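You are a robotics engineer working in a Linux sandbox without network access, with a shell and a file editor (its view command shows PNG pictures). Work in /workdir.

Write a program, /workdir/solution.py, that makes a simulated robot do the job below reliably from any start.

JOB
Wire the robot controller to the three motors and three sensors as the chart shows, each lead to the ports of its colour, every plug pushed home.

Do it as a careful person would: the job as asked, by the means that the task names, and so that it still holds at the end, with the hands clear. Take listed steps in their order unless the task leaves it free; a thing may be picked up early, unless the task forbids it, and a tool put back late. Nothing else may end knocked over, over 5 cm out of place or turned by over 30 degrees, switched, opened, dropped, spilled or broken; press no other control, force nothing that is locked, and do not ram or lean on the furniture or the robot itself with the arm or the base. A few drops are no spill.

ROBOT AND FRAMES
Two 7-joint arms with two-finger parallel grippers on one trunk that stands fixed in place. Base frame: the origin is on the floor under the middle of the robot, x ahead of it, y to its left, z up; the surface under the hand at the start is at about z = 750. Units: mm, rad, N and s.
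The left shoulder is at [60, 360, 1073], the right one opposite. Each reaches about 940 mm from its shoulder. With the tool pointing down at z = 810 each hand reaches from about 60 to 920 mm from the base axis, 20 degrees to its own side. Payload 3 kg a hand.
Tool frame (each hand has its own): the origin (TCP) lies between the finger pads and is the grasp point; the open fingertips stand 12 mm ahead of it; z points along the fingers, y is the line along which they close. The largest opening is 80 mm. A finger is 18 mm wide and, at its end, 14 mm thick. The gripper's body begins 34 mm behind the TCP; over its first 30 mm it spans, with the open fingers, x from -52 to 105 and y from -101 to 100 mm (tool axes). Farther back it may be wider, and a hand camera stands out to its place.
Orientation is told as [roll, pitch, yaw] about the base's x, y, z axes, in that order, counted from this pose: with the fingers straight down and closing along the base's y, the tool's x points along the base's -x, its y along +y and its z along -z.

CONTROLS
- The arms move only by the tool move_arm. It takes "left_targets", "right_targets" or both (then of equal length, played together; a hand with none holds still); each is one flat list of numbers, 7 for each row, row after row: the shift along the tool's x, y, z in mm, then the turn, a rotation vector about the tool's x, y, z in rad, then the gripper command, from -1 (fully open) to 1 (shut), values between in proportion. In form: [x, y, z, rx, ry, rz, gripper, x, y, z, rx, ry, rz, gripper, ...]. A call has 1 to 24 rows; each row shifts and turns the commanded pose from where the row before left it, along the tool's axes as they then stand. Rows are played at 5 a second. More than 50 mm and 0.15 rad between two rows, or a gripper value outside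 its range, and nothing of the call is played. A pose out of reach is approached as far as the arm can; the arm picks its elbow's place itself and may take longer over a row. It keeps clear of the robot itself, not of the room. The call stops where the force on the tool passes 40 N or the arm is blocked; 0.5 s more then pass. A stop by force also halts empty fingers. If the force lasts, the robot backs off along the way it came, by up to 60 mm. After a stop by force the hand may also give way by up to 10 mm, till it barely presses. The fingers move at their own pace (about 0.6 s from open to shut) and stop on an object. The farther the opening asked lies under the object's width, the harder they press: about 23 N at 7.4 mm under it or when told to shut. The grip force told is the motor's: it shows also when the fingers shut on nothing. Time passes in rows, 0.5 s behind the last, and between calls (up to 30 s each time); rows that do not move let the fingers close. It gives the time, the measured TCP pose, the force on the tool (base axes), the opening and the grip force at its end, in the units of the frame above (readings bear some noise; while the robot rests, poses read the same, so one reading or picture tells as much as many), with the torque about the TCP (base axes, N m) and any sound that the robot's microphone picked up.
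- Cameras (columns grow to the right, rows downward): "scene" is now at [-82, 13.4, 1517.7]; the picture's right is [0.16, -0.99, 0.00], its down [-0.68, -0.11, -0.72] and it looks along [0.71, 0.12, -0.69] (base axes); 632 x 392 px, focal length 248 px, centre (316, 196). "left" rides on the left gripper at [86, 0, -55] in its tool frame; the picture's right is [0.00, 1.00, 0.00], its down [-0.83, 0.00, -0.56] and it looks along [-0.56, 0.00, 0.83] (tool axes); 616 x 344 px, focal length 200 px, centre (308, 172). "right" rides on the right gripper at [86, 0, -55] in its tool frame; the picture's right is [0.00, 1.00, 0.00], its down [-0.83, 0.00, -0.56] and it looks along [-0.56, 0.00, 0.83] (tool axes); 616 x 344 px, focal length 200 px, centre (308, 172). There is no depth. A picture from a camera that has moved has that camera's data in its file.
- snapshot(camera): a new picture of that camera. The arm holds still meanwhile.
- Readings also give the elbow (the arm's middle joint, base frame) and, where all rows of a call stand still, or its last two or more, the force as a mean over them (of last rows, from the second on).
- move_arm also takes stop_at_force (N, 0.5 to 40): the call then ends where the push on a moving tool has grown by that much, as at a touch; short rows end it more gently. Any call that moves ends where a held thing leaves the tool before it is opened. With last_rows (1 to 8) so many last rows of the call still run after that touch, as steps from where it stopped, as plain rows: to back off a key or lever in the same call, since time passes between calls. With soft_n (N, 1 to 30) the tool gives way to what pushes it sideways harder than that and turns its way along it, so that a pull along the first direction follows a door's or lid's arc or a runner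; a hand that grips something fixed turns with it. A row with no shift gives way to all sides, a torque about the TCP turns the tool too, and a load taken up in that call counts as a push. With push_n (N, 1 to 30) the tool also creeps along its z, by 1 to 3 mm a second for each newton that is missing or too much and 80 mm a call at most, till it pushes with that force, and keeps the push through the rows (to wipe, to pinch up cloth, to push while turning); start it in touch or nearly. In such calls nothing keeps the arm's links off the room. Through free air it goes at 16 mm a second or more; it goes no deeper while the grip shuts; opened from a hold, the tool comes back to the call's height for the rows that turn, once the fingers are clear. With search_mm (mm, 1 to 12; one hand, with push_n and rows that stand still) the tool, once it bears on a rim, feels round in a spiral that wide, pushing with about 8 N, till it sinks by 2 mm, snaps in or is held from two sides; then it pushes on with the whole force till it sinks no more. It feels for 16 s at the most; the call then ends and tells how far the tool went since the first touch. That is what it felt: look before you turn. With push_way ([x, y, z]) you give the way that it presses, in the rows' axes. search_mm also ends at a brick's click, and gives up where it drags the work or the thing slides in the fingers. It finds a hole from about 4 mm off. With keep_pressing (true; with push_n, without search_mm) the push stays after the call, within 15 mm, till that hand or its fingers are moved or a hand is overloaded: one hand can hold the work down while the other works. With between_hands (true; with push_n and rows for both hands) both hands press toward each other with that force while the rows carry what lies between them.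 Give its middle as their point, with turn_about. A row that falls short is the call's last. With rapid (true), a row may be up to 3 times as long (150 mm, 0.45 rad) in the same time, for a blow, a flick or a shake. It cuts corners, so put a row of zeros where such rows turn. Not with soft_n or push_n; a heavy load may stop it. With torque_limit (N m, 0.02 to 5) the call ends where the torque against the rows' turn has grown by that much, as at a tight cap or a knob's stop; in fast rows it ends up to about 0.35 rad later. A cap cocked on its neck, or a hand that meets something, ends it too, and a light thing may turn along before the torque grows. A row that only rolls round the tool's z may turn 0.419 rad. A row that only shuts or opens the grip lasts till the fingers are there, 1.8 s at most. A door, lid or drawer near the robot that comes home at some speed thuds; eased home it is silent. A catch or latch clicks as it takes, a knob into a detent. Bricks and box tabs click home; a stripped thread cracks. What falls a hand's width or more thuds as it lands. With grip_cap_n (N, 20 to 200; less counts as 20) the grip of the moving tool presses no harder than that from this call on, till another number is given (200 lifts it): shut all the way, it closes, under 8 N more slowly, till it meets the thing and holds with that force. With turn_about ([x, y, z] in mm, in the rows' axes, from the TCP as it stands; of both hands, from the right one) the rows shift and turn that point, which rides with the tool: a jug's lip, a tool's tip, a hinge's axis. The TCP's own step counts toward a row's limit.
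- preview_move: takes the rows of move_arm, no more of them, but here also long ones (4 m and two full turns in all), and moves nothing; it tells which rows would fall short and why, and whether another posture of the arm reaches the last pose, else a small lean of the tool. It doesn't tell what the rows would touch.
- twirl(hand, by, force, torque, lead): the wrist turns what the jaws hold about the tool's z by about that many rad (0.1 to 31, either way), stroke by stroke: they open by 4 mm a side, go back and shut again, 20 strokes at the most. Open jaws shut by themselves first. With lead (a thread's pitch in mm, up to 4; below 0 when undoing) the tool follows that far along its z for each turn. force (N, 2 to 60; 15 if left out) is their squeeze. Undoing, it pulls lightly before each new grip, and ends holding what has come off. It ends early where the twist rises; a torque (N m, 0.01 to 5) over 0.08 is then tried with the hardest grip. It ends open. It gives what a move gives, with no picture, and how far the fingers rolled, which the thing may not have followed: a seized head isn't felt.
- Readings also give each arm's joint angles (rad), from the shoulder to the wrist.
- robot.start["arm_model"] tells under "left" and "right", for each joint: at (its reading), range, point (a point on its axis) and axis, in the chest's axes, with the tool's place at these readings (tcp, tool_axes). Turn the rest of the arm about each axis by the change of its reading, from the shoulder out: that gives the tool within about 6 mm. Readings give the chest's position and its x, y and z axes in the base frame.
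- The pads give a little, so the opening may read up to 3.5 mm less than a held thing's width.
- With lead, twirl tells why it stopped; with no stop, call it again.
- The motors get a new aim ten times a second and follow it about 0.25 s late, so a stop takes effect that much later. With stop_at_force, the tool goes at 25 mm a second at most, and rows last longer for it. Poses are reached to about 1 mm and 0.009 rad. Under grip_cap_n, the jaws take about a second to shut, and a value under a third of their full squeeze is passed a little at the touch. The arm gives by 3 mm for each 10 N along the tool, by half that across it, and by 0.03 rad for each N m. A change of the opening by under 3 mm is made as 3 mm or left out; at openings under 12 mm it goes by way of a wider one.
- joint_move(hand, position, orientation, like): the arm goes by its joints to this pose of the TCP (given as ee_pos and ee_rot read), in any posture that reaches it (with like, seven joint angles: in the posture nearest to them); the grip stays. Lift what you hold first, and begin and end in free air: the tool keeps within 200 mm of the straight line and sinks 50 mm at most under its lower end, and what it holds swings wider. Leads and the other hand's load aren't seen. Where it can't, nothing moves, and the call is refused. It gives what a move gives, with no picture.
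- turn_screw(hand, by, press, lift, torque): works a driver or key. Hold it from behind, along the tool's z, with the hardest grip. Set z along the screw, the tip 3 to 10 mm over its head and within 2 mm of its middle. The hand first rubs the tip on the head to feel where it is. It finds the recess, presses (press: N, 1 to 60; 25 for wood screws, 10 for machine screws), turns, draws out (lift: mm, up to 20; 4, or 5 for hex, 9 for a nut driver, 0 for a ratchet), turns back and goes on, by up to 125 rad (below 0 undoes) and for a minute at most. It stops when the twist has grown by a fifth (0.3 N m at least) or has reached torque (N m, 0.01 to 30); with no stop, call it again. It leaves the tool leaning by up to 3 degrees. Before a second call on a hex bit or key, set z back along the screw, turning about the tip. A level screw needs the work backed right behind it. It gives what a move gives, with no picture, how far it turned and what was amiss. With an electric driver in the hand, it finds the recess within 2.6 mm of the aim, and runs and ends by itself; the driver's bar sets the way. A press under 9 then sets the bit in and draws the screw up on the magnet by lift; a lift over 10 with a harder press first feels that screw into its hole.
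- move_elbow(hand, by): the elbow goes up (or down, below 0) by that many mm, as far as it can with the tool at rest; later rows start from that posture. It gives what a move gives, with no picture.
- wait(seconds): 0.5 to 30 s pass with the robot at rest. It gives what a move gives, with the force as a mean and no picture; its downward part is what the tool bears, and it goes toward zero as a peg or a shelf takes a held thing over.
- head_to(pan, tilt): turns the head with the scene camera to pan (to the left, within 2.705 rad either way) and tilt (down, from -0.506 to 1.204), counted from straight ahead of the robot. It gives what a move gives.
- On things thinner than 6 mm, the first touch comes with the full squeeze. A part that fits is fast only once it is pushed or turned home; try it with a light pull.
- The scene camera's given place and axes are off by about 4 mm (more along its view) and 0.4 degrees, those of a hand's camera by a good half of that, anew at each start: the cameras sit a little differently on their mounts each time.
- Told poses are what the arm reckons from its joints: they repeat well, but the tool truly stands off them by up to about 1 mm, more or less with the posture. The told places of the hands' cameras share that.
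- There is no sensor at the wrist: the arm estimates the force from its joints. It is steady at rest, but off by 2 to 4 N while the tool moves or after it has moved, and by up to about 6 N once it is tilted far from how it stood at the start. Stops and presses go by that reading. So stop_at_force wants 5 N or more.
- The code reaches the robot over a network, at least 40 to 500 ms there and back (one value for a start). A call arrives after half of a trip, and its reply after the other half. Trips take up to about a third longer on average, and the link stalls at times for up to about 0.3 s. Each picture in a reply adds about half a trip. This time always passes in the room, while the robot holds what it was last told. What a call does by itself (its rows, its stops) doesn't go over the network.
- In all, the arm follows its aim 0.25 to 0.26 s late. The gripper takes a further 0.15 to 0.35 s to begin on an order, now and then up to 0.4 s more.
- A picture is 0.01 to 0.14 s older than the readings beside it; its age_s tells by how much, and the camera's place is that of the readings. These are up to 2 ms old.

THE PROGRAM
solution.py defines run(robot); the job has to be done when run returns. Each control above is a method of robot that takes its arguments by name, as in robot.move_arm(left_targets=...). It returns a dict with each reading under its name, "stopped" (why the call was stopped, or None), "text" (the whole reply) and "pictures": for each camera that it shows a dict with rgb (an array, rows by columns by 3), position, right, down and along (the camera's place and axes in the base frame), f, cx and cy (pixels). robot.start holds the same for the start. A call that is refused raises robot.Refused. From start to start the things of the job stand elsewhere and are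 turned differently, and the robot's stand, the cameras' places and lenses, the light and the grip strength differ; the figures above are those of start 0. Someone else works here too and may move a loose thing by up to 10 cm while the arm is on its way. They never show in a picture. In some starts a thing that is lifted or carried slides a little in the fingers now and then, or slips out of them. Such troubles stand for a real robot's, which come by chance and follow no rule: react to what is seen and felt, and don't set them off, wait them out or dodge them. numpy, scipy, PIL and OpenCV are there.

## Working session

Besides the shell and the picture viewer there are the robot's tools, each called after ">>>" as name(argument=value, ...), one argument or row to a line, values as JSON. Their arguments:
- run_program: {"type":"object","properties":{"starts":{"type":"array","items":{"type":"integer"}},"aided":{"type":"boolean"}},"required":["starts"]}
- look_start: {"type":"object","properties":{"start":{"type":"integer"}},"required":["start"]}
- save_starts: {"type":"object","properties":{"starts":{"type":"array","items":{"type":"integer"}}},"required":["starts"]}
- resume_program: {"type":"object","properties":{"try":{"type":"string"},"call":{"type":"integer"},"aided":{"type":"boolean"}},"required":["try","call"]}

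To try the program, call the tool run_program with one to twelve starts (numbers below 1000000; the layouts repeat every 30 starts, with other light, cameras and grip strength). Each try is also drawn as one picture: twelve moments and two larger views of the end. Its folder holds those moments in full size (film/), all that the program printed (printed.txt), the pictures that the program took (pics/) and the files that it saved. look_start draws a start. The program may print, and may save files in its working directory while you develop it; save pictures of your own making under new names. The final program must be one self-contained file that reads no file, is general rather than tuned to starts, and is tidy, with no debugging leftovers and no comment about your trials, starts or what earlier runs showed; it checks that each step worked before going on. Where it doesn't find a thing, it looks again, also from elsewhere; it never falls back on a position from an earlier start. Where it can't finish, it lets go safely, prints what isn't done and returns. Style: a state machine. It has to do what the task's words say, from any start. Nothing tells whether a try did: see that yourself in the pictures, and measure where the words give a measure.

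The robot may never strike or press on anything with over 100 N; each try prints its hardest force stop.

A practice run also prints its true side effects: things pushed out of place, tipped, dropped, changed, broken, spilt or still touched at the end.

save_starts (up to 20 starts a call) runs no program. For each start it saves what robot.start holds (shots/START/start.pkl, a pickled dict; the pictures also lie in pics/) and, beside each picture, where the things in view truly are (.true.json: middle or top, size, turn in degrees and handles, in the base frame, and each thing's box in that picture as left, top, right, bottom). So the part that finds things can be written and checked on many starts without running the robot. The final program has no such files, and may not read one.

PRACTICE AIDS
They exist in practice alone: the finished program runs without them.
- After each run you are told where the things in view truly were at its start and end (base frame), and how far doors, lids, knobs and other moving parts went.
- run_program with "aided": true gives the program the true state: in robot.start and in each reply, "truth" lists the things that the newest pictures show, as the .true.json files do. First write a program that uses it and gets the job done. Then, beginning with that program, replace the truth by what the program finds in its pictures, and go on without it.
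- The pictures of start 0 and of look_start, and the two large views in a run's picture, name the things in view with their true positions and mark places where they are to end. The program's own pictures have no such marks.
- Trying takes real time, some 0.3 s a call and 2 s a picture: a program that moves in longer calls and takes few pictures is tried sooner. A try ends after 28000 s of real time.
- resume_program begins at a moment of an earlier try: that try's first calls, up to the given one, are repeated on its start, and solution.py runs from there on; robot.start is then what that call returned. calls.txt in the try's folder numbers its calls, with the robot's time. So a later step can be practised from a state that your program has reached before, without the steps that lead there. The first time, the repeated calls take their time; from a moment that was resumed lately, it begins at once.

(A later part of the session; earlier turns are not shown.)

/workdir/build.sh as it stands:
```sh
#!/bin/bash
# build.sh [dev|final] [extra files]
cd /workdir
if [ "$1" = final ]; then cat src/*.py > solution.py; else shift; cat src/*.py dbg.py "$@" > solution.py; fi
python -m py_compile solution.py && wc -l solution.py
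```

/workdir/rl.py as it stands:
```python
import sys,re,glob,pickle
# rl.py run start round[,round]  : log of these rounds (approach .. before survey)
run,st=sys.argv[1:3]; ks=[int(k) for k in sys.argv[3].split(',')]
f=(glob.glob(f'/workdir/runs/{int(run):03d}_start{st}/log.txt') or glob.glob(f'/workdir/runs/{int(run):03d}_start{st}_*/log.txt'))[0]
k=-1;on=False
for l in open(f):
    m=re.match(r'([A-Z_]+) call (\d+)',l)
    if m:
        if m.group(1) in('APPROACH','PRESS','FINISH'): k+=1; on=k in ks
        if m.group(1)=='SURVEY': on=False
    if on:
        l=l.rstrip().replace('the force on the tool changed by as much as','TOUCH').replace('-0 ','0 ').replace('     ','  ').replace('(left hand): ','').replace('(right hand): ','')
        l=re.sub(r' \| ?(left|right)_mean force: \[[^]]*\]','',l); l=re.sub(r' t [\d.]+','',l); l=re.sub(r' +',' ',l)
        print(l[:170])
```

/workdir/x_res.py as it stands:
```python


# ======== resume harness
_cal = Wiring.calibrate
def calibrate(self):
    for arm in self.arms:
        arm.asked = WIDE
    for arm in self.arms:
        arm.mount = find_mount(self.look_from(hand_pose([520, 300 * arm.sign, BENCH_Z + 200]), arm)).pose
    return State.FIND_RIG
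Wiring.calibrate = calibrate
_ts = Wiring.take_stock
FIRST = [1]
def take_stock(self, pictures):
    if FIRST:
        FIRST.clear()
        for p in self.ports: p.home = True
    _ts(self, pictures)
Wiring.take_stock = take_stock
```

```bash
cd /workdir; grep -h "inspect" runs/021_start0/log.txt runs/022_start13/log.txt; python rl.py 21 0 0 | tail -6; python rl.py 22 13 0 | tail -8; tail -2 runs/019_start22/calls.txt
```

```text
   inspect [-0.2, 0.4, 0.1, -1.3, -0.4, -0.5, -0.1, -1.5, 1.7, -0.7, -0.9, -1.0]
   inspect [0.1, 0.4, 0.0, -1.2, -0.5, -0.4, -1.3, -0.9, -0.9, -0.3, -0.7, -0.8]
 l 11r 8 -> (742.2,20.7,803.9|r0 p-5 y0) F [ 2.6 -1.4 1.2] w 21.9 q [ 0.8 1.1 -0.5 0.5 0.2]
 l 2r -> (742.2,20.7,803.9|r0 p-5 y0) F [ 2.5 -1.5 1.3] w 9.5 q [ 0.8 1.1 -0.5 0.5 0.2]
 l 24r 30 -> (757.0,21.4,802.9|r0 p-4 y0) F [-2.6 -0.7 3.3] w 9.9 q [ 0.8 1.1 -0.5 0.5 0.2] stopped in row 23 TOUCH
RELEASE call 74
 l 2r -> (756.9,21.5,803.1|r0 p-4 y0) F [ 2.4 -1.3 2.4] w 16.0 q [ 0.8 1.1 -0.5 0.5 0.2]
 l 9r -> (737.2,22.7,863.0|r0 p-5 y0) F [3.6 0.1 1.6] w 16.0 q [ 0.9 0.9 -0.6 0.5 0.2]
 l 1r -> (643.4,371.2,852.6|r0 p-5 y0) F [0.7 0.8 0.8] w 19.1 q [-0.1 0.4 0.1 -0.1 0.1]
 l 6r 8 -> (643.7,370.3,825.3|r0 p-5 y1) F [ 0.3 -0.7 0.4] w 19.1 q [-0.1 0.5 0.1 -0.1 0.1]
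 l 12r 8 -> (642.8,369.8,802.8|r0 p-5 y0) F [-0.9 -0.1 -1.2] w 19.1 q [-0.1 0.5 0.1 -0.1 0.1]
 l 2r -> (642.7,369.9,803.6|r0 p-5 y0) F [ 0.3 -0.2 -0.9] w 10.2 q [-0.1 0.5 0.1 -0.1 0.1]
 l 24r 30 -> (657.1,370.3,802.3|r0 p-4 y0) F [-3.9 1.6 0.2] w 10.2 q [-0.1 0.6 0.1 -0.1 0.1] stopped in row 24 TOUCH
RELEASE call 129
 l 2r -> (656.9,370.3,802.4|r0 p-4 y0) F [-0.1 1.5 -0.4] w 16.2 q [-0.1 0.6 0.1 -0.1 0.1]
 l 9r -> (637.2,370.1,863.0|r0 p-5 y1) F [-0.3 -0.4 -0.3] w 16.2 q [-0.1 0.4 0.1 -0.1 0.1]
742 1672.2 s snapshot
743 1683.3 s move_arm
```

```bash
cd /workdir; echo 'def squareness(pictures, pose): return pose[1, 3]' >> x_res.py; ./build.sh dev x_res.py
```

```text
1560 solution.py
```

>>> resume_program(
  try="runs/019_start13",
  call=685,
  aided=true,
)

```text
start 13: the program ran to its end; ended at 1475 s after 103 calls; force stops 0; side effects: none; picture: runs/023_start13/film.png
truly, at the start (base frame, mm): red motor lead middle [470.0, 406.0, 753.0]; red motor plug middle [593.0, 438.0, 757.0], turned -85.0 degrees; red motor plug middle [596.0, 394.0, 757.0], turned -85.0 degrees; yellow motor lead middle [499.0, 219.0, 753.0]; yellow motor plug middle [606.0, 287.0, 757.0], turned -67.0 degrees; yellow motor plug middle [623.0, 247.0, 757.0], turned -67.0 degrees; blue motor lead middle [433.0, 183.0, 755.0]; blue motor plug middle [558.0, 173.0, 758.0], turned -105.0 degrees; blue motor plug middle [549.0, 130.0, 757.0], turned -106.0 degrees; red sensor lead middle [492.0, 100.0, 753.0]; red sensor plug middle [610.0, 57.0, 757.0], turned -121.0 degrees; red sensor plug middle [591.0, 18.0, 757.0], turned -120.0 degrees; yellow sensor lead middle [515.0, -153.0, 754.0]; yellow sensor plug middle [604.0, -68.0, 757.0], turned -63.0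 degrees; yellow sensor plug middle [645.0, -115.0, 757.0], turned -66.0 degrees; blue sensor lead middle [431.0, -211.0, 753.0]
truly, at the end (base frame, mm): red motor lead middle [584.0, 329.0, 775.0]; red motor plug middle [680.0, 446.0, 795.0], turned -90.0 degrees; red motor plug middle [680.0, 192.0, 795.0], turned -93.0 degrees; yellow motor lead middle [581.0, 275.0, 779.0]; yellow motor plug middle [680.0, 371.0, 795.0], turned -90.0 degrees; yellow motor plug middle [680.0, 157.0, 795.0], turned -90.0 degrees; blue motor lead middle [563.0, 210.0, 775.0]; blue motor plug middle [680.0, 296.0, 795.0], turned -90.0 degrees; blue motor plug middle [680.0, 123.0, 795.0], turned -90.0 degrees; red sensor lead middle [573.0, -35.0, 777.0]; red sensor plug middle [680.0, 88.0, 795.0], turned -88.0 degrees; red sensor plug middle [680.0, -159.0, 795.0], turned -90.0 degrees; yellow sensor lead middle [561.0, -18.0, 772.0]; yellow sensor plug middle [681.0, 55.0, 795.0], turned -90.0 degrees; yellow sensor plug middle [680.0, -84.0, 795.0], turned -90.0 degrees; blue sensor lead middle [574.0, -107.0, 778.0]
(unwind) [bmC3.1] 0:PRESS:bmC rel [] fin
```

>>> resume_program(
  try="runs/019_start2",
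  call=715,
  aided=true,
)

```text
start 2: the program ran to its end; ended at 1776 s after 174 calls; force stops 0; side effects: none; picture: runs/024_start2/film.png
truly, at the start (base frame, mm): red motor lead middle [525.0, 314.0, 754.0]; red motor plug middle [654.0, 339.0, 757.0], turned -92.0 degrees; red motor plug middle [646.0, 292.0, 758.0], turned -86.0 degrees; yellow motor lead middle [558.0, 252.0, 754.0]; yellow motor plug middle [682.0, 234.0, 757.0], turned -108.0 degrees; yellow motor plug middle [671.0, 191.0, 757.0], turned -110.0 degrees; blue motor lead middle [571.0, 5.0, 757.0]; blue motor plug middle [670.0, 87.0, 757.0], turned -57.0 degrees; blue motor plug middle [686.0, 51.0, 759.0], turned -57.0 degrees; red sensor lead middle [529.0, -55.0, 755.0]; red sensor plug middle [643.0, 8.0, 758.0], turned -70.0 degrees; red sensor plug middle [657.0, -48.0, 758.0], turned -76.0 degrees; yellow sensor lead middle [621.0, -37.0, 754.0]; yellow sensor plug middle [748.0, -46.0, 757.0], turned -106.0 degrees; yellow sensor plug middle [737.0, -88.0, 757.0], turned -105.0 degrees; blue sensor lead middle [564.0, -279.0, 753.0]
truly, at the end (base frame, mm): red motor lead middle [676.0, 272.0, 773.0]; red motor plug middle [780.0, 396.0, 795.0], turned -90.0 degrees; red motor plug middle [780.0, 141.0, 795.0], turned -92.0 degrees; yellow motor lead middle [668.0, 216.0, 773.0]; yellow motor plug middle [780.0, 321.0, 795.0], turned -90.0 degrees; yellow motor plug middle [779.0, 108.0, 795.0], turned -94.0 degrees; blue motor lead middle [666.0, 154.0, 771.0]; blue motor plug middle [780.0, 245.0, 795.0], turned -89.0 degrees; blue motor plug middle [780.0, 72.0, 795.0], turned -90.0 degrees; red sensor lead middle [676.0, -91.0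, 772.0]; red sensor plug middle [780.0, 38.0, 795.0], turned -87.0 degrees; red sensor plug middle [780.0, -209.0, 795.0], turned -90.0 degrees; yellow sensor lead middle [671.0, -37.0, 770.0]; yellow sensor plug middle [780.0, 6.0, 795.0], turned -92.0 degrees; yellow sensor plug middle [780.0, -134.0, 794.0], turned -90.0 degrees; blue sensor lead middle [673.0, -156.0, 775.0]
(unwind) 0:bmC^ gra/ 1:bmC^ gra/ 2:MV:bmC~ gra/ 3:MV:bmC> 4:bmC~+ [] fin
```

```bash
cd /workdir; ./build.sh dev; cp -r src old/src_025
```

```text
1540 solution.py
```

>>> run_program(
  starts=[31,33,36,37,38,39,40,41,44,45,46,49],
  aided=true,
)

```text
start 31: the program ran to its end; ended at 1106 s after 507 calls; force stops 1, the hardest at 40 N; side effects: none; picture: runs/025_start31/film.png
truly, at the start (base frame, mm): red motor lead middle [587.0, 371.0, 753.0]; red motor plug middle [713.0, 352.0, 757.0], turned -109.0 degrees; red motor plug middle [699.0, 311.0, 757.0], turned -109.0 degrees; yellow motor lead middle [572.0, 292.0, 753.0]; yellow motor plug middle [691.0, 251.0, 757.0], turned -119.0 degrees; yellow motor plug middle [670.0, 212.0, 757.0], turned -119.0 degrees; blue motor lead middle [613.0, 193.0, 753.0]; blue motor plug middle [740.0, 171.0, 757.0], turned -117.0 degrees; blue motor plug middle [720.0, 132.0, 757.0], turned -117.0 degrees; red sensor lead middle [598.0, 46.0, 753.0]; red sensor plug middle [722.0, 78.0, 757.0], turned -85.0 degrees; red sensor plug middle [725.0, 34.0, 757.0], turned -85.0 degrees; yellow sensor lead middle [595.0, -94.0, 753.0]; yellow sensor plug middle [709.0, -36.0, 757.0], turned -73.0 degrees; yellow sensor plug middle [722.0, -78.0, 757.0], turned -73.0 degrees; blue sensor lead middle [613.0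, -247.0, 753.0]
truly, at the end (base frame, mm): red motor lead middle [675.0, 269.0, 776.0]; red motor plug middle [780.0, 141.0, 795.0], turned -90.0 degrees; yellow motor lead middle [668.0, 213.0, 774.0]; yellow motor plug middle [780.0, 107.0, 795.0], turned -90.0 degrees; blue motor lead middle [664.0, 152.0, 773.0]; blue motor plug middle [780.0, 246.0, 795.0], turned -90.0 degrees; blue motor plug middle [780.0, 73.0, 795.0], turned -90.0 degrees; red sensor lead middle [674.0, -88.0, 774.0]; red sensor plug middle [780.0, 39.0, 795.0], turned -90.0 degrees; red sensor plug middle [780.0, -209.0, 795.0], turned -90.0 degrees; yellow sensor lead middle [661.0, -64.0, 772.0]; yellow sensor plug middle [780.0, 5.0, 795.0], turned -90.0 degrees; yellow sensor plug middle [780.0, -134.0, 795.0], turned -90.0 degrees; blue sensor lead middle [675.0, -156.0, 775.0]; blue sensor plug middle [780.0, -29.0, 795.0], turned -90.0 degrees; blue sensor plug middle [780.0, -284.0, 795.0], turned -90.0 degrees
0:ysD+ 1:ysC+ 2:ymD+ 3:bsC+ 4:MV:bsD> 5:bsD+ 6:bmD+ 7:rsD+ 8:MV:rsC> 9:bmC+ 10:rsC+ 11:ymC~+ 12:rmD+ 13:rmC~+ [] fin

start 33: the program ran to its end; ended at 983 s after 514 calls; force stops 0; side effects: none; picture: runs/025_start33/film.png
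truly, at the start (base frame, mm): red motor lead middle [462.0, 208.0, 753.0]; red motor plug middle [587.0, 234.0, 757.0], turned -88.0 degrees; red motor plug middle [588.0, 190.0, 757.0], turned -88.0 degrees; yellow motor lead middle [567.0, 178.0, 754.0]; yellow motor plug middle [690.0, 164.0, 757.0], turned -102.0 degrees; yellow motor plug middle [680.0, 121.0, 757.0], turned -102.0 degrees; blue motor lead middle [571.0, 63.0, 753.0]; blue motor plug middle [698.0, 76.0, 757.0], turned -94.0 degrees; blue motor plug middle [694.0, 32.0, 757.0], turned -94.0 degrees; red sensor lead middle [562.0, -231.0, 755.0]; red sensor plug middle [658.0, -146.0, 757.0], turned -59.0 degrees; red sensor plug middle [681.0, -185.0, 758.0], turned -58.0 degrees; yellow sensor lead middle [535.0, -262.0, 754.0]; yellow sensor plug middle [661.0, -286.0, 757.0], turned -111.0 degrees; yellow sensor plug middle [637.0, -341.0, 757.0], turned -122.0 degrees; blue sensor lead middle [568.0, -398.0, 753.0]
truly, at the end (base frame, mm): red motor lead middle [625.0, 119.0, 777.0]; red motor plug middle [730.0, 245.0, 795.0], turned -90.0 degrees; red motor plug middle [730.0, -9.0, 795.0], turned -91.0 degrees; yellow motor lead middle [618.0, 55.0, 774.0]; yellow motor plug middle [730.0, 170.0, 795.0], turned -89.0 degrees; yellow motor plug middle [730.0, -44.0, 795.0], turned -88.0 degrees; blue motor lead middle [615.0, 16.0, 774.0]; blue motor plug middle [730.0, 95.0, 795.0], turned -90.0 degrees; blue motor plug middle [730.0, -77.0, 795.0], turned -90.0 degrees; red sensor lead middle [623.0, -231.0, 774.0]; red sensor plug middle [730.0, -112.0, 795.0], turned -89.0 degrees; red sensor plug middle [729.0, -358.0, 794.0], turned -92.0 degrees; yellow sensor lead middle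 [611.0, -210.0, 771.0]; yellow sensor plug middle [730.0, -145.0, 795.0], turned -90.0 degrees; blue sensor lead middle [625.0, -307.0, 775.0]; blue sensor plug middle [730.0, -179.0, 795.0], turned -90.0 degrees
0:rsD+ 1:rsC+ 2:ymC+ 3:ymD+ 4:ysC+ 5:bmC+ 6:bmD+ 7:rmD+ 8:bsC+ 9:MV:bsD> 10:bsD+ 11:rmC~+ 12:ysD^+ [] fin

start 36: the program ran to its end; ended at 1096 s after 547 calls; force stops 0; side effects: none; picture: runs/025_start36/film.png
truly, at the start (base frame, mm): red motor lead middle [524.0, 319.0, 753.0]; red motor plug middle [646.0, 284.0, 757.0], turned -116.0 degrees; red motor plug middle [626.0, 244.0, 757.0], turned -116.0 degrees; yellow motor lead middle [470.0, 57.0, 755.0]; yellow motor plug middle [577.0, 117.0, 757.0], turned -75.0 degrees; yellow motor plug middle [600.0, 73.0, 757.0], turned -76.0 degrees; blue motor lead middle [470.0, 17.0, 754.0]; blue motor plug middle [596.0, 3.0, 757.0], turned -106.0 degrees; blue motor plug middle [584.0, -38.0, 757.0], turned -104.0 degrees; red sensor lead middle [425.0, -138.0, 753.0]; red sensor plug middle [550.0, -116.0, 757.0], turned -90.0 degrees; red sensor plug middle [551.0, -160.0, 757.0], turned -92.0 degrees; yellow sensor lead middle [436.0, -183.0, 755.0]; yellow sensor plug middle [562.0, -217.0, 757.0], turned -112.0 degrees; yellow sensor plug middle [540.0, -252.0, 757.0], turned -114.0 degrees; blue sensor lead middle [459.0, -392.0, 753.0]
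truly, at the end (base frame, mm): red motor lead middle [573.0, 112.0, 777.0]; red motor plug middle [680.0, 246.0, 795.0], turned -89.0 degrees; red motor plug middle [678.0, -8.0, 795.0], turned -93.0 degrees; yellow motor lead middle [571.0, 73.0, 775.0]; yellow motor plug middle [680.0, 171.0, 795.0], turned -90.0 degrees; yellow motor plug middle [680.0, -43.0, 795.0], turned -91.0 degrees; blue motor lead middle [563.0, 10.0, 773.0]; blue motor plug middle [680.0, 96.0, 794.0], turned -90.0 degrees; blue motor plug middle [680.0, -77.0, 795.0], turned -90.0 degrees; red sensor lead middle [573.0, -234.0, 778.0]; red sensor plug middle [680.0, -111.0, 795.0], turned -90.0 degrees; red sensor plug middle [680.0, -359.0, 795.0], turned -90.0 degrees; yellow sensor lead middle [561.0, -218.0, 772.0]; yellow sensor plug middle [680.0, -145.0, 795.0], turned -90.0 degrees; yellow sensor plug middle [680.0, -284.0, 795.0], turned -90.0 degrees; blue sensor lead middle [574.0, -307.0, 779.0]
0:ysD+ 1:bmD+ 2:bmC+ 3:rmC+ 4:rsD+ 5:rsC+ 6:rmD+ 7:bsD+ 8:MV:bsC> 9:ysC+ 10:bsC+ (unwind) 11:ymD~+ 12:ymC^+ [bmD1.9] 13:PRESS:bmD rel [] fin

start 37: the program ran to its end; ended at 1071 s after 515 calls; force stops 0; side effects: none; picture: runs/025_start37/film.png
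truly, at the start (base frame, mm): red motor lead middle [562.0, 309.0, 753.0]; red motor plug middle [685.0, 340.0, 757.0], turned -86.0 degrees; red motor plug middle [688.0, 296.0, 757.0], turned -86.0 degrees; yellow motor lead middle [573.0, 230.0, 753.0]; yellow motor plug middle [700.0, 228.0, 757.0], turned -101.0 degrees; yellow motor plug middle [691.0, 185.0, 757.0], turned -101.0 degrees; blue motor lead middle [626.0, 163.0, 753.0]; blue motor plug middle [751.0, 127.0, 757.0], turned -129.0 degrees; blue motor plug middle [723.0, 93.0, 757.0], turned -129.0 degrees; red sensor lead middle [568.0, -73.0, 753.0]; red sensor plug middle [691.0, -42.0, 757.0], turned -86.0 degrees; red sensor plug middle [695.0, -85.0, 757.0], turned -86.0 degrees; yellow sensor lead middle [554.0, -192.0, 753.0]; yellow sensor plug middle [682.0, -186.0, 757.0], turned -97.0 degrees; yellow sensor plug middle [676.0, -229.0, 757.0], turned -97.0 degrees; blue sensor lead middle [478.0, -233.0, 753.0]
truly, at the end (base frame, mm): red motor lead middle [675.0, 218.0, 777.0]; red motor plug middle [780.0, 345.0, 795.0], turned -89.0 degrees; red motor plug middle [780.0, 91.0, 795.0], turned -90.0 degrees; yellow motor lead middle [668.0, 165.0, 774.0]; yellow motor plug middle [780.0, 271.0, 795.0], turned -90.0 degrees; yellow motor plug middle [780.0, 57.0, 795.0], turned -91.0 degrees; blue motor lead middle [665.0, 97.0, 773.0]; blue motor plug middle [780.0, 195.0, 795.0], turned -90.0 degrees; blue motor plug middle [780.0, 23.0, 795.0], turned -90.0 degrees; red sensor lead middle [674.0, -138.0, 774.0]; red sensor plug middle [780.0, -11.0, 795.0], turned -90.0 degrees; red sensor plug middle [780.0, -259.0, 795.0], turned -90.0 degrees; yellow sensor lead middle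 [708.0, -70.0, 774.0]; yellow sensor plug middle [780.0, -45.0, 795.0], turned -90.0 degrees; yellow sensor plug middle [780.0, -184.0, 795.0], turned -92.0 degrees; blue sensor lead middle [675.0, -207.0, 774.0]
0:rsC+ 1:ymD+ 2:ysD+ 3:MV:ysC~> 4:bmC+ 5:ymC+ 6:bmD+ 7:rmC+ 8:rmD+ 9:ysC+ 10:MV:rsD~> 11:rsD+ 12:bsD+ 13:bsC~+ [] fin

start 38: the program ran to its end; ended at 1365 s after 635 calls; force stops 0; side effects: none; picture: runs/025_start38/film.png
truly, at the start (base frame, mm): red motor lead middle [554.0, 300.0, 755.0]; red motor plug middle [669.0, 353.0, 757.0], turned -70.0 degrees; red motor plug middle [677.0, 321.0, 757.0], turned -72.0 degrees; yellow motor lead middle [522.0, 246.0, 753.0]; yellow motor plug middle [647.0, 238.0, 757.0], turned -102.0 degrees; yellow motor plug middle [642.0, 203.0, 757.0], turned -100.0 degrees; blue motor lead middle [497.0, 41.0, 753.0]; blue motor plug middle [619.0, 61.0, 757.0], turned -87.0 degrees; blue motor plug middle [624.0, 34.0, 757.0], turned -86.0 degrees; red sensor lead middle [575.0, -36.0, 753.0]; red sensor plug middle [697.0, -71.0, 757.0], turned -114.0 degrees; red sensor plug middle [678.0, -111.0, 757.0], turned -115.0 degrees; yellow sensor lead middle [468.0, -128.0, 753.0]; yellow sensor plug middle [595.0, -135.0, 757.0], turned -103.0 degrees; yellow sensor plug middle [585.0, -178.0, 757.0], turned -103.0 degrees; blue sensor lead middle [488.0, -303.0, 753.0]
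truly, at the end (base frame, mm): red motor lead middle [625.0, 218.0, 777.0]; red motor plug middle [730.0, 346.0, 795.0], turned -89.0 degrees; red motor plug middle [730.0, 91.0, 795.0], turned -90.0 degrees; yellow motor lead middle [618.0, 164.0, 773.0]; yellow motor plug middle [730.0, 271.0, 795.0], turned -89.0 degrees; yellow motor plug middle [729.0, 57.0, 794.0], turned -89.0 degrees; blue motor lead middle [614.0, 108.0, 773.0]; blue motor plug middle [730.0, 196.0, 795.0], turned -90.0 degrees; blue motor plug middle [730.0, 23.0, 795.0], turned -90.0 degrees; red sensor lead middle [623.0, -134.0, 777.0]; red sensor plug middle [730.0, -11.0, 795.0], turned -90.0 degrees; red sensor plug middle [730.0, -259.0, 795.0], turned -91.0 degrees; yellow sensor lead middle [611.0, -118.0, 772.0]; yellow sensor plug middle [730.0, -45.0, 795.0], turned -90.0 degrees; yellow sensor plug middle [730.0, -184.0, 795.0], turned -90.0 degrees; blue sensor lead middle [624.0, -207.0, 778.0]
0:ysD+ 1:rsC+ 2:MV:rsD> 3:rsD+ 4:bsD+ 5:MV:bsC> 6:ymC~+ 7:ymD+ 8:ysC gra car ins put/ 9:bmC~+ 10:MV:bmD^> 11:bmD+ 12:ysC+ 13:bsC+ 14:rmC~+ 15:rmD+ [ymC1.0] fin

start 39: the program ran to its end; ended at 1072 s after 507 calls; force stops 0; side effects: none; picture: runs/025_start39/film.png
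truly, at the start (base frame, mm): red motor lead middle [537.0, 284.0, 753.0]; red motor plug middle [662.0, 260.0, 757.0], turned -111.0 degrees; red motor plug middle [646.0, 219.0, 757.0], turned -111.0 degrees; yellow motor lead middle [450.0, 27.0, 753.0]; yellow motor plug middle [570.0, 70.0, 757.0], turned -81.0 degrees; yellow motor plug middle [577.0, 26.0, 757.0], turned -81.0 degrees; blue motor lead middle [571.0, -7.0, 753.0]; blue motor plug middle [682.0, 59.0, 757.0], turned -75.0 degrees; blue motor plug middle [693.0, 17.0, 757.0], turned -75.0 degrees; red sensor lead middle [553.0, -87.0, 753.0]; red sensor plug middle [674.0, -48.0, 757.0], turned -82.0 degrees; red sensor plug middle [680.0, -92.0, 757.0], turned -82.0 degrees; yellow sensor lead middle [489.0, -265.0, 753.0]; yellow sensor plug middle [610.0, -223.0, 757.0], turned -81.0 degrees; yellow sensor plug middle [617.0, -266.0, 757.0], turned -81.0 degrees; blue sensor lead middle [444.0, -382.0, 753.0]
truly, at the end (base frame, mm): red motor lead middle [625.0, 117.0, 777.0]; red motor plug middle [730.0, 245.0, 795.0], turned -89.0 degrees; red motor plug middle [730.0, -9.0, 795.0], turned -90.0 degrees; yellow motor lead middle [618.0, 65.0, 774.0]; yellow motor plug middle [730.0, 171.0, 795.0], turned -89.0 degrees; yellow motor plug middle [730.0, -43.0, 795.0], turned -91.0 degrees; blue motor lead middle [615.0, 2.0, 773.0]; blue motor plug middle [730.0, 96.0, 795.0], turned -90.0 degrees; blue motor plug middle [730.0, -77.0, 795.0], turned -90.0 degrees; red sensor lead middle [626.0, -243.0, 781.0]; red sensor plug middle [730.0, -111.0, 795.0], turned -90.0 degrees; red sensor plug middle [730.0, -359.0, 795.0], turned -90.0 degrees; yellow sensor lead middle [611.0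, -216.0, 771.0]; yellow sensor plug middle [730.0, -145.0, 795.0], turned -90.0 degrees; yellow sensor plug middle [730.0, -284.0, 795.0], turned -90.0 degrees; blue sensor lead middle [627.0, -290.0, 778.0]
0:ysC+ 1:ysD+ 2:ymD+ 3:rsD+ 4:rmD+ 5:bsC+ 6:MV:rsC> 7:bsD+ 8:MV:rmC> 9:rsC+ 10:bmC+ 11:ymC+ 12:rmC+ 13:bmD+ [] fin

start 40: the program ran to its end; ended at 1353 s after 612 calls; force stops 0; side effects: none; picture: runs/025_start40/film.png
truly, at the start (base frame, mm): red motor lead middle [453.0, 349.0, 753.0]; red motor plug middle [579.0, 370.0, 757.0], turned -91.0 degrees; red motor plug middle [578.0, 326.0, 757.0], turned -91.0 degrees; yellow motor lead middle [551.0, 294.0, 753.0]; yellow motor plug middle [680.0, 287.0, 757.0], turned -113.0 degrees; yellow motor plug middle [663.0, 247.0, 757.0], turned -113.0 degrees; blue motor lead middle [536.0, 181.0, 753.0]; blue motor plug middle [660.0, 203.0, 757.0], turned -90.0 degrees; blue motor plug middle [661.0, 159.0, 757.0], turned -90.0 degrees; red sensor lead middle [579.0, 0.0, 753.0]; red sensor plug middle [680.0, 77.0, 757.0], turned -63.0 degrees; red sensor plug middle [700.0, 37.0, 757.0], turned -63.0 degrees; yellow sensor lead middle [475.0, -153.0, 753.0]; yellow sensor plug middle [597.0, -116.0, 757.0], turned -83.0 degrees; yellow sensor plug middle [603.0, -160.0, 757.0], turned -83.0 degrees; blue sensor lead middle [537.0, -268.0, 753.0]
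truly, at the end (base frame, mm): red motor lead middle [625.0, 268.0, 778.0]; red motor plug middle [730.0, 395.0, 795.0], turned -90.0 degrees; red motor plug middle [730.0, 141.0, 795.0], turned -90.0 degrees; yellow motor lead middle [620.0, 198.0, 776.0]; yellow motor plug middle [730.0, 320.0, 795.0], turned -90.0 degrees; yellow motor plug middle [730.0, 106.0, 795.0], turned -90.0 degrees; blue motor lead middle [615.0, 168.0, 774.0]; blue motor plug middle [730.0, 246.0, 795.0], turned -90.0 degrees; blue motor plug middle [730.0, 73.0, 795.0], turned -90.0 degrees; red sensor lead middle [623.0, -81.0, 774.0]; red sensor plug middle [730.0, 39.0, 794.0], turned -90.0 degrees; red sensor plug middle [730.0, -209.0, 795.0], turned -90.0 degrees; yellow sensor lead middle [611.0, -74.0, 776.0]; yellow sensor plug middle [730.0, 5.0, 795.0], turned -17.0 degrees; yellow sensor plug middle [730.0, -134.0, 795.0], turned -90.0 degrees; blue sensor lead middle [624.0, -142.0, 775.0]
0:ysD+ 1:ymD+ 2:bsC+ 3:MV:ysC> 4:bsD+ 5:ymC+ 6:bmD+ 7:rmD+ 8:rsD+ 9:MV:rsC> 10:bmC+ 11:rsC+ 12:rmC+ 13:MV:ysC^> (pop) 14:MV:bsC> 15:bsC+ 16:MV:ysC> 17:ysC+ [] fin

start 41: the program ran to its end; ended at 1221 s after 557 calls; force stops 0; side effects: none; picture: runs/025_start41/film.png
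truly, at the start (base frame, mm): red motor lead middle [472.0, 367.0, 753.0]; red motor plug middle [595.0, 337.0, 757.0], turned -114.0 degrees; red motor plug middle [578.0, 297.0, 757.0], turned -114.0 degrees; yellow motor lead middle [567.0, 161.0, 753.0]; yellow motor plug middle [659.0, 248.0, 757.0], turned -57.0 degrees; yellow motor plug middle [683.0, 212.0, 757.0], turned -57.0 degrees; blue motor lead middle [543.0, 57.0, 753.0]; blue motor plug middle [657.0, 113.0, 757.0], turned -74.0 degrees; blue motor plug middle [669.0, 71.0, 757.0], turned -74.0 degrees; red sensor lead middle [580.0, -27.0, 753.0]; red sensor plug middle [707.0, -14.0, 757.0], turned -94.0 degrees; red sensor plug middle [704.0, -58.0, 757.0], turned -94.0 degrees; yellow sensor lead middle [532.0, -167.0, 753.0]; yellow sensor plug middle [647.0, -112.0, 757.0], turned -74.0 degrees; yellow sensor plug middle [659.0, -154.0, 757.0], turned -74.0 degrees; blue sensor lead middle [569.0, -322.0, 753.0]
truly, at the end (base frame, mm): red motor lead middle [675.0, 269.0, 776.0]; red motor plug middle [780.0, 396.0, 795.0], turned -90.0 degrees; red motor plug middle [780.0, 141.0, 795.0], turned -90.0 degrees; yellow motor lead middle [669.0, 215.0, 772.0]; yellow motor plug middle [780.0, 107.0, 794.0], turned -90.0 degrees; blue motor lead middle [663.0, 158.0, 774.0]; blue motor plug middle [780.0, 246.0, 795.0], turned -90.0 degrees; blue motor plug middle [780.0, 73.0, 795.0], turned -90.0 degrees; red sensor lead middle [674.0, -84.0, 776.0]; red sensor plug middle [780.0, 39.0, 795.0], turned -90.0 degrees; red sensor plug middle [780.0, -209.0, 795.0], turned -90.0 degrees; yellow sensor lead middle [661.0, -65.0, 773.0]; yellow sensor plug middle [780.0, 5.0, 795.0],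 turned -90.0 degrees; yellow sensor plug middle [780.0, -134.0, 795.0], turned -90.0 degrees; blue sensor lead middle [675.0, -157.0, 777.0]; blue sensor plug middle [780.0, -29.0, 795.0], turned -90.0 degrees
0:ysD+ 1:rmD+ 2:bsD+ 3:ymC+ 4:ymD+ 5:rmC+ 6:bmC+ 7:rsC+ 8:MV:bmD~> 9:MV:ysC> 10:bmD+ 11:ysC+ 12:bsC gra car ins put/ 13:rsD+ 14:MV:bsC> 15:bsC+ [ymC1.1] 16:PRESS:ymC rel [] fin

start 44: the program ran to its end; ended at 1635 s after 770 calls; force stops 1, the hardest at 40 N; side effects: rw x sensor lead controller on the floor; rw x sensor lead rig on the floor; picture: runs/025_start44/film.png
truly, at the start (base frame, mm): red motor lead middle [572.0, 347.0, 753.0]; red motor plug middle [685.0, 406.0, 757.0], turned -71.0 degrees; red motor plug middle [696.0, 366.0, 757.0], turned -73.0 degrees; yellow motor lead middle [610.0, 304.0, 756.0]; yellow motor plug middle [726.0, 266.0, 757.0], turned -120.0 degrees; yellow motor plug middle [713.0, 224.0, 757.0], turned -119.0 degrees; blue motor lead middle [638.0, 27.0, 756.0]; blue motor plug middle [717.0, 129.0, 757.0], turned -49.0 degrees; blue motor plug middle [749.0, 89.0, 758.0], turned -52.0 degrees; red sensor lead middle [613.0, 76.0, 755.0]; red sensor plug middle [727.0, 23.0, 758.0], turned -124.0 degrees; red sensor plug middle [705.0, -15.0, 757.0], turned -124.0 degrees; yellow sensor lead middle [574.0, -95.0, 753.0]; yellow sensor plug middle [701.0, -104.0, 757.0], turned -104.0 degrees; yellow sensor plug middle [690.0, -147.0, 757.0], turned -104.0 degrees; blue sensor lead middle [620.0, -229.0, 753.0]
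truly, at the end (base frame, mm): red motor lead middle [675.0, 268.0, 777.0]; red motor plug middle [780.0, 396.0, 795.0], turned -90.0 degrees; red motor plug middle [780.0, 141.0, 795.0], turned -90.0 degrees; yellow motor lead middle [668.0, 216.0, 773.0]; yellow motor plug middle [780.0, 321.0, 795.0], turned -90.0 degrees; yellow motor plug middle [780.0, 107.0, 794.0], turned -92.0 degrees; blue motor lead middle [664.0, 158.0, 772.0]; blue motor plug middle [780.0, 246.0, 795.0], turned -90.0 degrees; blue motor plug middle [780.0, 73.0, 795.0], turned -90.0 degrees; red sensor lead middle [326.0, 315.0, 5.0]; red sensor plug middle [410.0, 252.0, 14.0], turned 78.0 degrees; red sensor plug middle [422.0, 222.0, 10.0], turned 33.0 degrees; yellow sensor lead middle [661.0, -69.0, 772.0]; yellow sensor plug middle [780.0, 5.0, 795.0], turned -90.0 degrees; yellow sensor plug middle [780.0, -134.0, 795.0], turned -90.0 degrees; blue sensor lead middle [675.0, -157.0, 775.0]
Not done: the red sensor lead at the controller is not pushed home.
Not done: the red sensor lead at the sensor is not pushed home.
0:bsC+ 1:ymD+ 2:bsD+ 3:ysD+ 4:MV:ysC> 5:rmD gra (slip) car put/ 6:bmC+ 7:PRESS:bsD rel 8:MV:ysC^> 9:ymC+ 10:bmD+ 11:MV:rsD> 12:rmC+ 13:rmD+ 14:ysC+ 15:rsC~ gra/ 16:rsC~ gra/ 17:rsC~ (thud, thud) gra/ (unwind) fin

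start 45: the program ran to its end; ended at 982 s after 483 calls; force stops 0; side effects: none; picture: runs/025_start45/film.png
truly, at the start (base frame, mm): red motor lead middle [492.0, 286.0, 753.0]; red motor plug middle [604.0, 344.0, 757.0], turned -73.0 degrees; red motor plug middle [618.0, 302.0, 757.0], turned -73.0 degrees; yellow motor lead middle [507.0, 212.0, 753.0]; yellow motor plug middle [633.0, 227.0, 757.0], turned -94.0 degrees; yellow motor plug middle [630.0, 183.0, 757.0], turned -94.0 degrees; blue motor lead middle [509.0, 96.0, 753.0]; blue motor plug middle [631.0, 131.0, 757.0], turned -84.0 degrees; blue motor plug middle [635.0, 88.0, 757.0], turned -84.0 degrees; red sensor lead middle [531.0, 3.0, 753.0]; red sensor plug middle [655.0, 33.0, 757.0], turned -86.0 degrees; red sensor plug middle [658.0, -11.0, 757.0], turned -86.0 degrees; yellow sensor lead middle [528.0, -87.0, 753.0]; yellow sensor plug middle [655.0, -83.0, 757.0], turned -98.0 degrees; yellow sensor plug middle [649.0, -127.0, 757.0], turned -98.0 degrees; blue sensor lead middle [512.0, -267.0, 753.0]
truly, at the end (base frame, mm): red motor lead middle [575.0, 269.0, 777.0]; red motor plug middle [680.0, 396.0, 795.0], turned -90.0 degrees; red motor plug middle [680.0, 141.0, 795.0], turned -90.0 degrees; yellow motor lead middle [570.0, 205.0, 774.0]; yellow motor plug middle [680.0, 320.0, 795.0], turned -90.0 degrees; yellow motor plug middle [680.0, 107.0, 795.0], turned -90.0 degrees; blue motor lead middle [566.0, 177.0, 773.0]; blue motor plug middle [679.0, 247.0, 794.0], turned -94.0 degrees; blue motor plug middle [680.0, 73.0, 795.0], turned -90.0 degrees; red sensor lead middle [571.0, -83.0, 778.0]; red sensor plug middle [680.0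, 38.0, 794.0], turned -87.0 degrees; red sensor plug middle [680.0, -208.0, 795.0], turned -93.0 degrees; yellow sensor lead middle [561.0, -60.0, 773.0]; yellow sensor plug middle [680.0, 5.0, 795.0], turned -90.0 degrees; yellow sensor plug middle [680.0, -134.0, 795.0], turned -90.0 degrees; blue sensor lead middle [593.0, -161.0, 772.0]
0:bsD+ 1:bmD+ 2:bsC+ 3:bmC+ 4:ymC+ 5:rmC+ 6:rmD+ 7:ymD^+ 8:rsD~+ 9:MV:rsC> 10:rsC+ (unwind) 11:ysC~+ 12:MV:ysD~> 13:ysD+ [bmD1.0] fin

start 46: the program ran to its end; ended at 951 s after 471 calls; force stops 0; side effects: none; picture: runs/025_start46/film.png
truly, at the start (base frame, mm): red motor lead middle [465.0, 214.0, 753.0]; red motor plug middle [590.0, 232.0, 757.0], turned -92.0 degrees; red motor plug middle [589.0, 188.0, 757.0], turned -92.0 degrees; yellow motor lead middle [620.0, 265.0, 753.0]; yellow motor plug middle [747.0, 274.0, 757.0], turned -96.0 degrees; yellow motor plug middle [742.0, 230.0, 757.0], turned -96.0 degrees; blue motor lead middle [538.0, 100.0, 753.0]; blue motor plug middle [661.0, 68.0, 757.0], turned -114.0 degrees; blue motor plug middle [643.0, 28.0, 757.0], turned -114.0 degrees; red sensor lead middle [611.0, -104.0, 753.0]; red sensor plug middle [732.0, -63.0, 757.0], turned -81.0 degrees; red sensor plug middle [739.0, -106.0, 757.0], turned -81.0 degrees; yellow sensor lead middle [566.0, -219.0, 753.0]; yellow sensor plug middle [661.0, -134.0, 757.0], turned -58.0 degrees; yellow sensor plug middle [685.0, -171.0, 757.0], turned -58.0 degrees; blue sensor lead middle [484.0, -321.0, 753.0]
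truly, at the end (base frame, mm): red motor lead middle [676.0, 217.0, 775.0]; red motor plug middle [780.0, 346.0, 795.0], turned -90.0 degrees; red motor plug middle [780.0, 91.0, 795.0], turned -91.0 degrees; yellow motor lead middle [668.0, 160.0, 775.0]; yellow motor plug middle [780.0, 270.0, 795.0], turned -87.0 degrees; yellow motor plug middle [780.0, 57.0, 795.0], turned -90.0 degrees; blue motor lead middle [663.0, 108.0, 771.0]; blue motor plug middle [779.0, 195.0, 794.0], turned -89.0 degrees; blue motor plug middle [780.0, 23.0, 795.0], turned -90.0 degrees; red sensor lead middle [673.0, -135.0, 777.0]; red sensor plug middle [780.0, -12.0, 795.0], turned -89.0 degrees; red sensor plug middle [780.0, -259.0, 795.0], turned -90.0 degrees; yellow sensor lead middle [661.0, -118.0, 772.0]; yellow sensor plug middle [780.0, -45.0, 795.0], turned -90.0 degrees; yellow sensor plug middle [780.0, -184.0, 795.0], turned -90.0 degrees; blue sensor lead middle [674.0, -207.0, 778.0]
0:rsD+ 1:rsC+ 2:bmD+ 3:bmC+ 4:bsD+ 5:rmC+ 6:ysD+ 7:ysC+ 8:bsC+ (unwind) 9:ymC+ 10:ymD+ 11:rmD^+ [] fin

start 49: the program ran to its end; ended at 1811 s after 836 calls; force stops 0; side effects: none; picture: runs/025_start49/film.png
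truly, at the start (base frame, mm): red motor lead middle [558.0, 254.0, 753.0]; red motor plug middle [676.0, 207.0, 757.0], turned -122.0 degrees; red motor plug middle [652.0, 169.0, 757.0], turned -122.0 degrees; yellow motor lead middle [610.0, 37.0, 753.0]; yellow motor plug middle [717.0, 104.0, 757.0], turned -68.0 degrees; yellow motor plug middle [734.0, 63.0, 757.0], turned -68.0 degrees; blue motor lead middle [582.0, -77.0, 753.0]; blue motor plug middle [696.0, -22.0, 757.0], turned -74.0 degrees; blue motor plug middle [708.0, -64.0, 757.0], turned -74.0 degrees; red sensor lead middle [542.0, -213.0, 754.0]; red sensor plug middle [652.0, -149.0, 757.0], turned -68.0 degrees; red sensor plug middle [665.0, -186.0, 757.0], turned -66.0 degrees; yellow sensor lead middle [491.0, -241.0, 755.0]; yellow sensor plug middle [620.0, -247.0, 758.0], turned -100.0 degrees; yellow sensor plug middle [608.0, -284.0, 757.0], turned -100.0 degrees; blue sensor lead middle [543.0, -449.0, 753.0]
truly, at the end (base frame, mm): red motor lead middle [676.0, 108.0, 776.0]; red motor plug middle [780.0, 245.0, 795.0], turned -89.0 degrees; red motor plug middle [780.0, -10.0, 795.0], turned -90.0 degrees; yellow motor lead middle [671.0, 70.0, 773.0]; yellow motor plug middle [780.0, 171.0, 795.0], turned -90.0 degrees; yellow motor plug middle [780.0, -43.0, 795.0], turned -91.0 degrees; blue motor lead middle [718.0, -66.0, 790.0]; blue motor plug middle [779.0, 93.0, 796.0], turned -84.0 degrees; blue motor plug middle [778.0, -78.0, 795.0], turned -87.0 degrees; red sensor lead middle [715.0, -211.0, 784.0]; red sensor plug middle [780.0, -112.0, 794.0], turned -89.0 degrees; red sensor plug middle [779.0, -357.0, 795.0], turned -97.0 degrees; yellow sensor lead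 middle [660.0, -212.0, 775.0]; yellow sensor plug middle [780.0, -145.0, 795.0], turned -90.0 degrees; yellow sensor plug middle [780.0, -284.0, 795.0], turned -90.0 degrees; blue sensor lead middle [675.0, -307.0, 775.0]
0:bmC+ 1:rmD+ 2:ysD+ 3:rmC+ 4:ymC+ 5:ymD+ 6:bsD+ 7:bmD~+ 8:rsC~+ 9:bsC+ 10:MV:rsD~> 11:MV:rsD~> 12:rsD^ gra/ 13:MV:rsD~> 14:MV:rsD~> 15:MV:ysC~> 16:rsD^ gra car put/ 17:PRESS:bmD rel 18:PRESS:bmC rel 19:rsD~+ 20:MV:ysC^> 21:MV:ysC gra (pop) mov/ 22:MV:bmD> 23:MV:ysC^> 24:ysC+ 25:bmD+ [bmD0.9 bmC1.4] fin
```

```bash
cd /workdir; python rl.py 25 44 15,16,17 | grep -v "pic " | cut -c1-150; python rv.py 25:44:10,11,12,13,14,15,16,17 -c 4 -z 1.0 -h 230 -d 420
```

```text
APPROACH call 554 rsC 0.88 l (597.0,75.4,765.4|r0 p-18 y-24) open 27.0 back 3 land -36 side 0 skew 0 ret 0
 r 8r -> (450.2,-479.1,1030.1|r0 p0 y-0) F [ 0.1 -0.9 -0.1] w 79.8 q [ 0. -0.4 -0.3 -0.2 -0.2]
 l 14r -> (597.9,75.1,821.7|r0 p-18 y-24) F [0.9 0.6 0.5] w 36.7 q [ 0.6 0.5 -0.1 0.2 -0. ]
 fit red sensor (600.6,73.9,757.4|r0 p1 y-23) score 0.56 moved [0.9 0.1 0.5]
GRASP call 557
 l 3r -> (632.5,59.1,814.2|r0 p-3 y-24) F [-0.9 0.9 -0.5] w 26.7 q [ 0.6 0.6 -0.1 0.1 -0. ]
 l 6r 8 -> (634.1,59.7,785.8|r0 p-3 y-24) F [-0.7 -0.1 0.3] w 26.7 q [ 0.6 0.7 -0.1 0.1 -0. ]
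 l 12r 8 -> (633.7,59.0,763.6|r-1 p-3 y-25) F [-1.2 -0.1 0.3] w 26.7 q [ 0.6 0.8 -0.1 0.1 -0. ]
 l 2r -> (633.6,59.0,763.7|r-1 p-3 y-25) F [-1.2 -0.1 0.2] w 26.7 q [ 0.6 0.8 -0.1 0.1 -0. ]
 l 17r 10 -> (597.8,74.6,766.0|r0 p-18 y-23) F [-1. 0.4 0.2] w 26.7 q [ 0.6 0.7 -0.1 0.2 -0. ]
 fit red sensor (570.9,88.1,757.9|r-1 p0 y-25) score 0.77 moved [-32.9 1.2 0.7]
 l 12r 10 -> (568.9,88.0,764.9|r0 p-18 y-23) F [ 1.6 -1. 2.2] w 26.7 q [ 0.6 0.6 -0.1 0.2 -0. ]
 l 2r -> (568.6,88.5,764.9|r0 p-18 y-23) F [-0.8 -0.6 0.5] w 7.5 q [ 0.6 0.6 -0.1 0.2 -0. ]
LET_GO call 565
 l 2r -> (568.7,88.5,764.9|r0 p-18 y-23) F [-0.5 -0.4 0.1] w 22.6 q [ 0.6 0.6 -0.1 0.2 -0. ]
 l 29r 6 -> (599.1,88.2,879.7|r0 p-18 y-23) F [-1.7 1.4 -1.6] w 22.6 q [ 0.6 0.4 -0.1 0.1 -0. ]
APPROACH call 584 rsC 0.89 l (538.4,105.8,765.4|r0 p-18 y-29) open 23.0 back 3 land -39 side 0 skew 0 ret 0
 l 9r -> (537.9,106.3,821.0|r0 p-18 y-30) F [-1.8 0.5 0.3] w 37.1 q [ 0.6 0.4 -0. 0.4 -0.3]
 fit red sensor (540.8,103.1,757.6|r1 p0 y-29) score 0.61 moved [ 0.4 -1.2 0.6]
GRASP call 586
 l 3r -> (575.0,84.2,813.8|r0 p-3 y-29) F [-2.2 1.3 0.5] w 23.0 q [ 0.7 0.5 -0.2 0.2 -0.2]
 l 6r 8 -> (574.7,84.3,784.6|r0 p-3 y-29) F [-1.9 1.1 0.4] w 23.0 q [ 0.7 0.6 -0.2 0.3 -0.2]
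 l 11r 8 -> (574.6,84.8,763.6|r0 p-3 y-29) F [-1.5 -0.3 0.6] w 23.0 q [ 0.7 0.6 -0.2 0.3 -0.2]
 l 2r -> (574.8,84.8,763.8|r0 p-3 y-29) F [-1.3 -0.4 0.5] w 23.0 q [ 0.7 0.6 -0.2 0.3 -0.2]
 l 17r 10 -> (538.0,104.3,765.4|r0 p-18 y-29) F [ 0.7 -0.8 1.3] w 23.1 q [ 0.5 0.6 0.1 0.4 -0.4]
 fit red sensor (511.0,118.3,758.4|r2 p-1 y-27) score 0.78 moved [-33.4 -1.2 1.5]
 l 12r 10 -> (508.8,119.5,765.4|r0 p-18 y-29) F [ 0.1 0.6 -0.6] w 23.0 q [ 0.4 0.5 0.1 0.4 -0.4]
 l 2r -> (508.9,119.6,765.4|r0 p-18 y-29) F [ 0.1 1. -0.4] w 7.5 q [ 0.4 0.5 0.1 0.4 -0.4]
LET_GO call 594
 l 2r -> (508.9,119.6,765.4|r0 p-18 y-29) F [ 0. 0.9 -0.6] w 22.5 q [ 0.4 0.5 0.1 0.4 -0.4]
 l 29r 6 -> (539.5,119.2,879.4|r0 p-18 y-29) F [-1.6 0.3 -0.5] w 22.5 q [ 0.7 0.2 -0.2 0.3 -0.3]
APPROACH call 612 rsC 0.82 l (482.4,133.2,765.4|r0 p-18 y-31) open 27.0 back 3 land -30 side 0 skew 0 ret 0
 r 8r -> (451.3,-479.5,1031.1|r0 p0 y0) F [ 0. -2.3 -0.3] w 79.8 q [ 0. -0.4 -0.3 -0.1 -0.2]
 l 12r -> (480.9,133.3,819.0|r0 p-18 y-31) F [-0.4 0.1 0.4] w 36.8 q [ 0.6 0.3 0.1 0.9 -0.8]
 fit red sensor (485.3,130.6,758.6|r2 p-3 y-31) score 0.68 moved [ 0.8 -0.8 0.5]
GRASP call 615
 l 3r -> (511.3,115.4,813.6|r0 p-3 y-31) F [-2.2 0.6 0. ] w 26.8 q [ 1. 0.4 -0.4 0.5 -0.4]
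 l 6r 8 -> (511.3,115.1,785.4|r0 p-3 y-31) F [0. 0.8 1.7] w 26.8 q [ 0.9 0.5 -0.4 0.5 -0.4]
 l 11r 8 -> (511.7,115.0,763.2|r0 p-3 y-30) F [-6.2 2.4 11.5] w 26.8 q [ 0.9 0.6 -0.3 0.6 -0.5]
 l 2r -> (511.7,115.0,763.2|r0 p-3 y-30) F [-1.2 -0.2 2.1] w 26.8 q [ 0.9 0.6 -0.3 0.6 -0.5]
 l 13r 10 -> (482.5,132.3,766.1|r0 p-19 y-31) F [-1. 0.7 -0.8] w 26.8 q [ 0.2 0.5 0.4 0.9 -0.9]
 fit red sensor (469.1,136.7,759.7|r2 p-4 y-37) score 0.83 moved [-17. -2.9 2.6]
 l 6r 10 -> (466.7,137.9,765.1|r0 p-18 y-31) F [-0.1 1.1 -0.4] w 26.8 q [ 0.2 0.5 0.5 0.9 -0.9] heard: thud, thud
 l 2r -> (466.7,137.8,765.0|r0 p-18 y-31) F [ 0. 1.2 -0.2] w 0.0 q [ 0.2 0.5 0.5 0.9 -0.9]
LET_GO call 623
 l 2r -> (466.7,137.8,765.0|r0 p-18 y-31) F [-0.2 1.2 -0.4] w 23.0 q [ 0.2 0.5 0.5 0.9 -0.9]
 l 29r 6 -> (496.9,137.7,879.3|r0 p-18 y-31) F [-1.3 0.7 -0.2] w 23.0 q [ 0.9 0.2 -0.4 0.5 -0.5]
```

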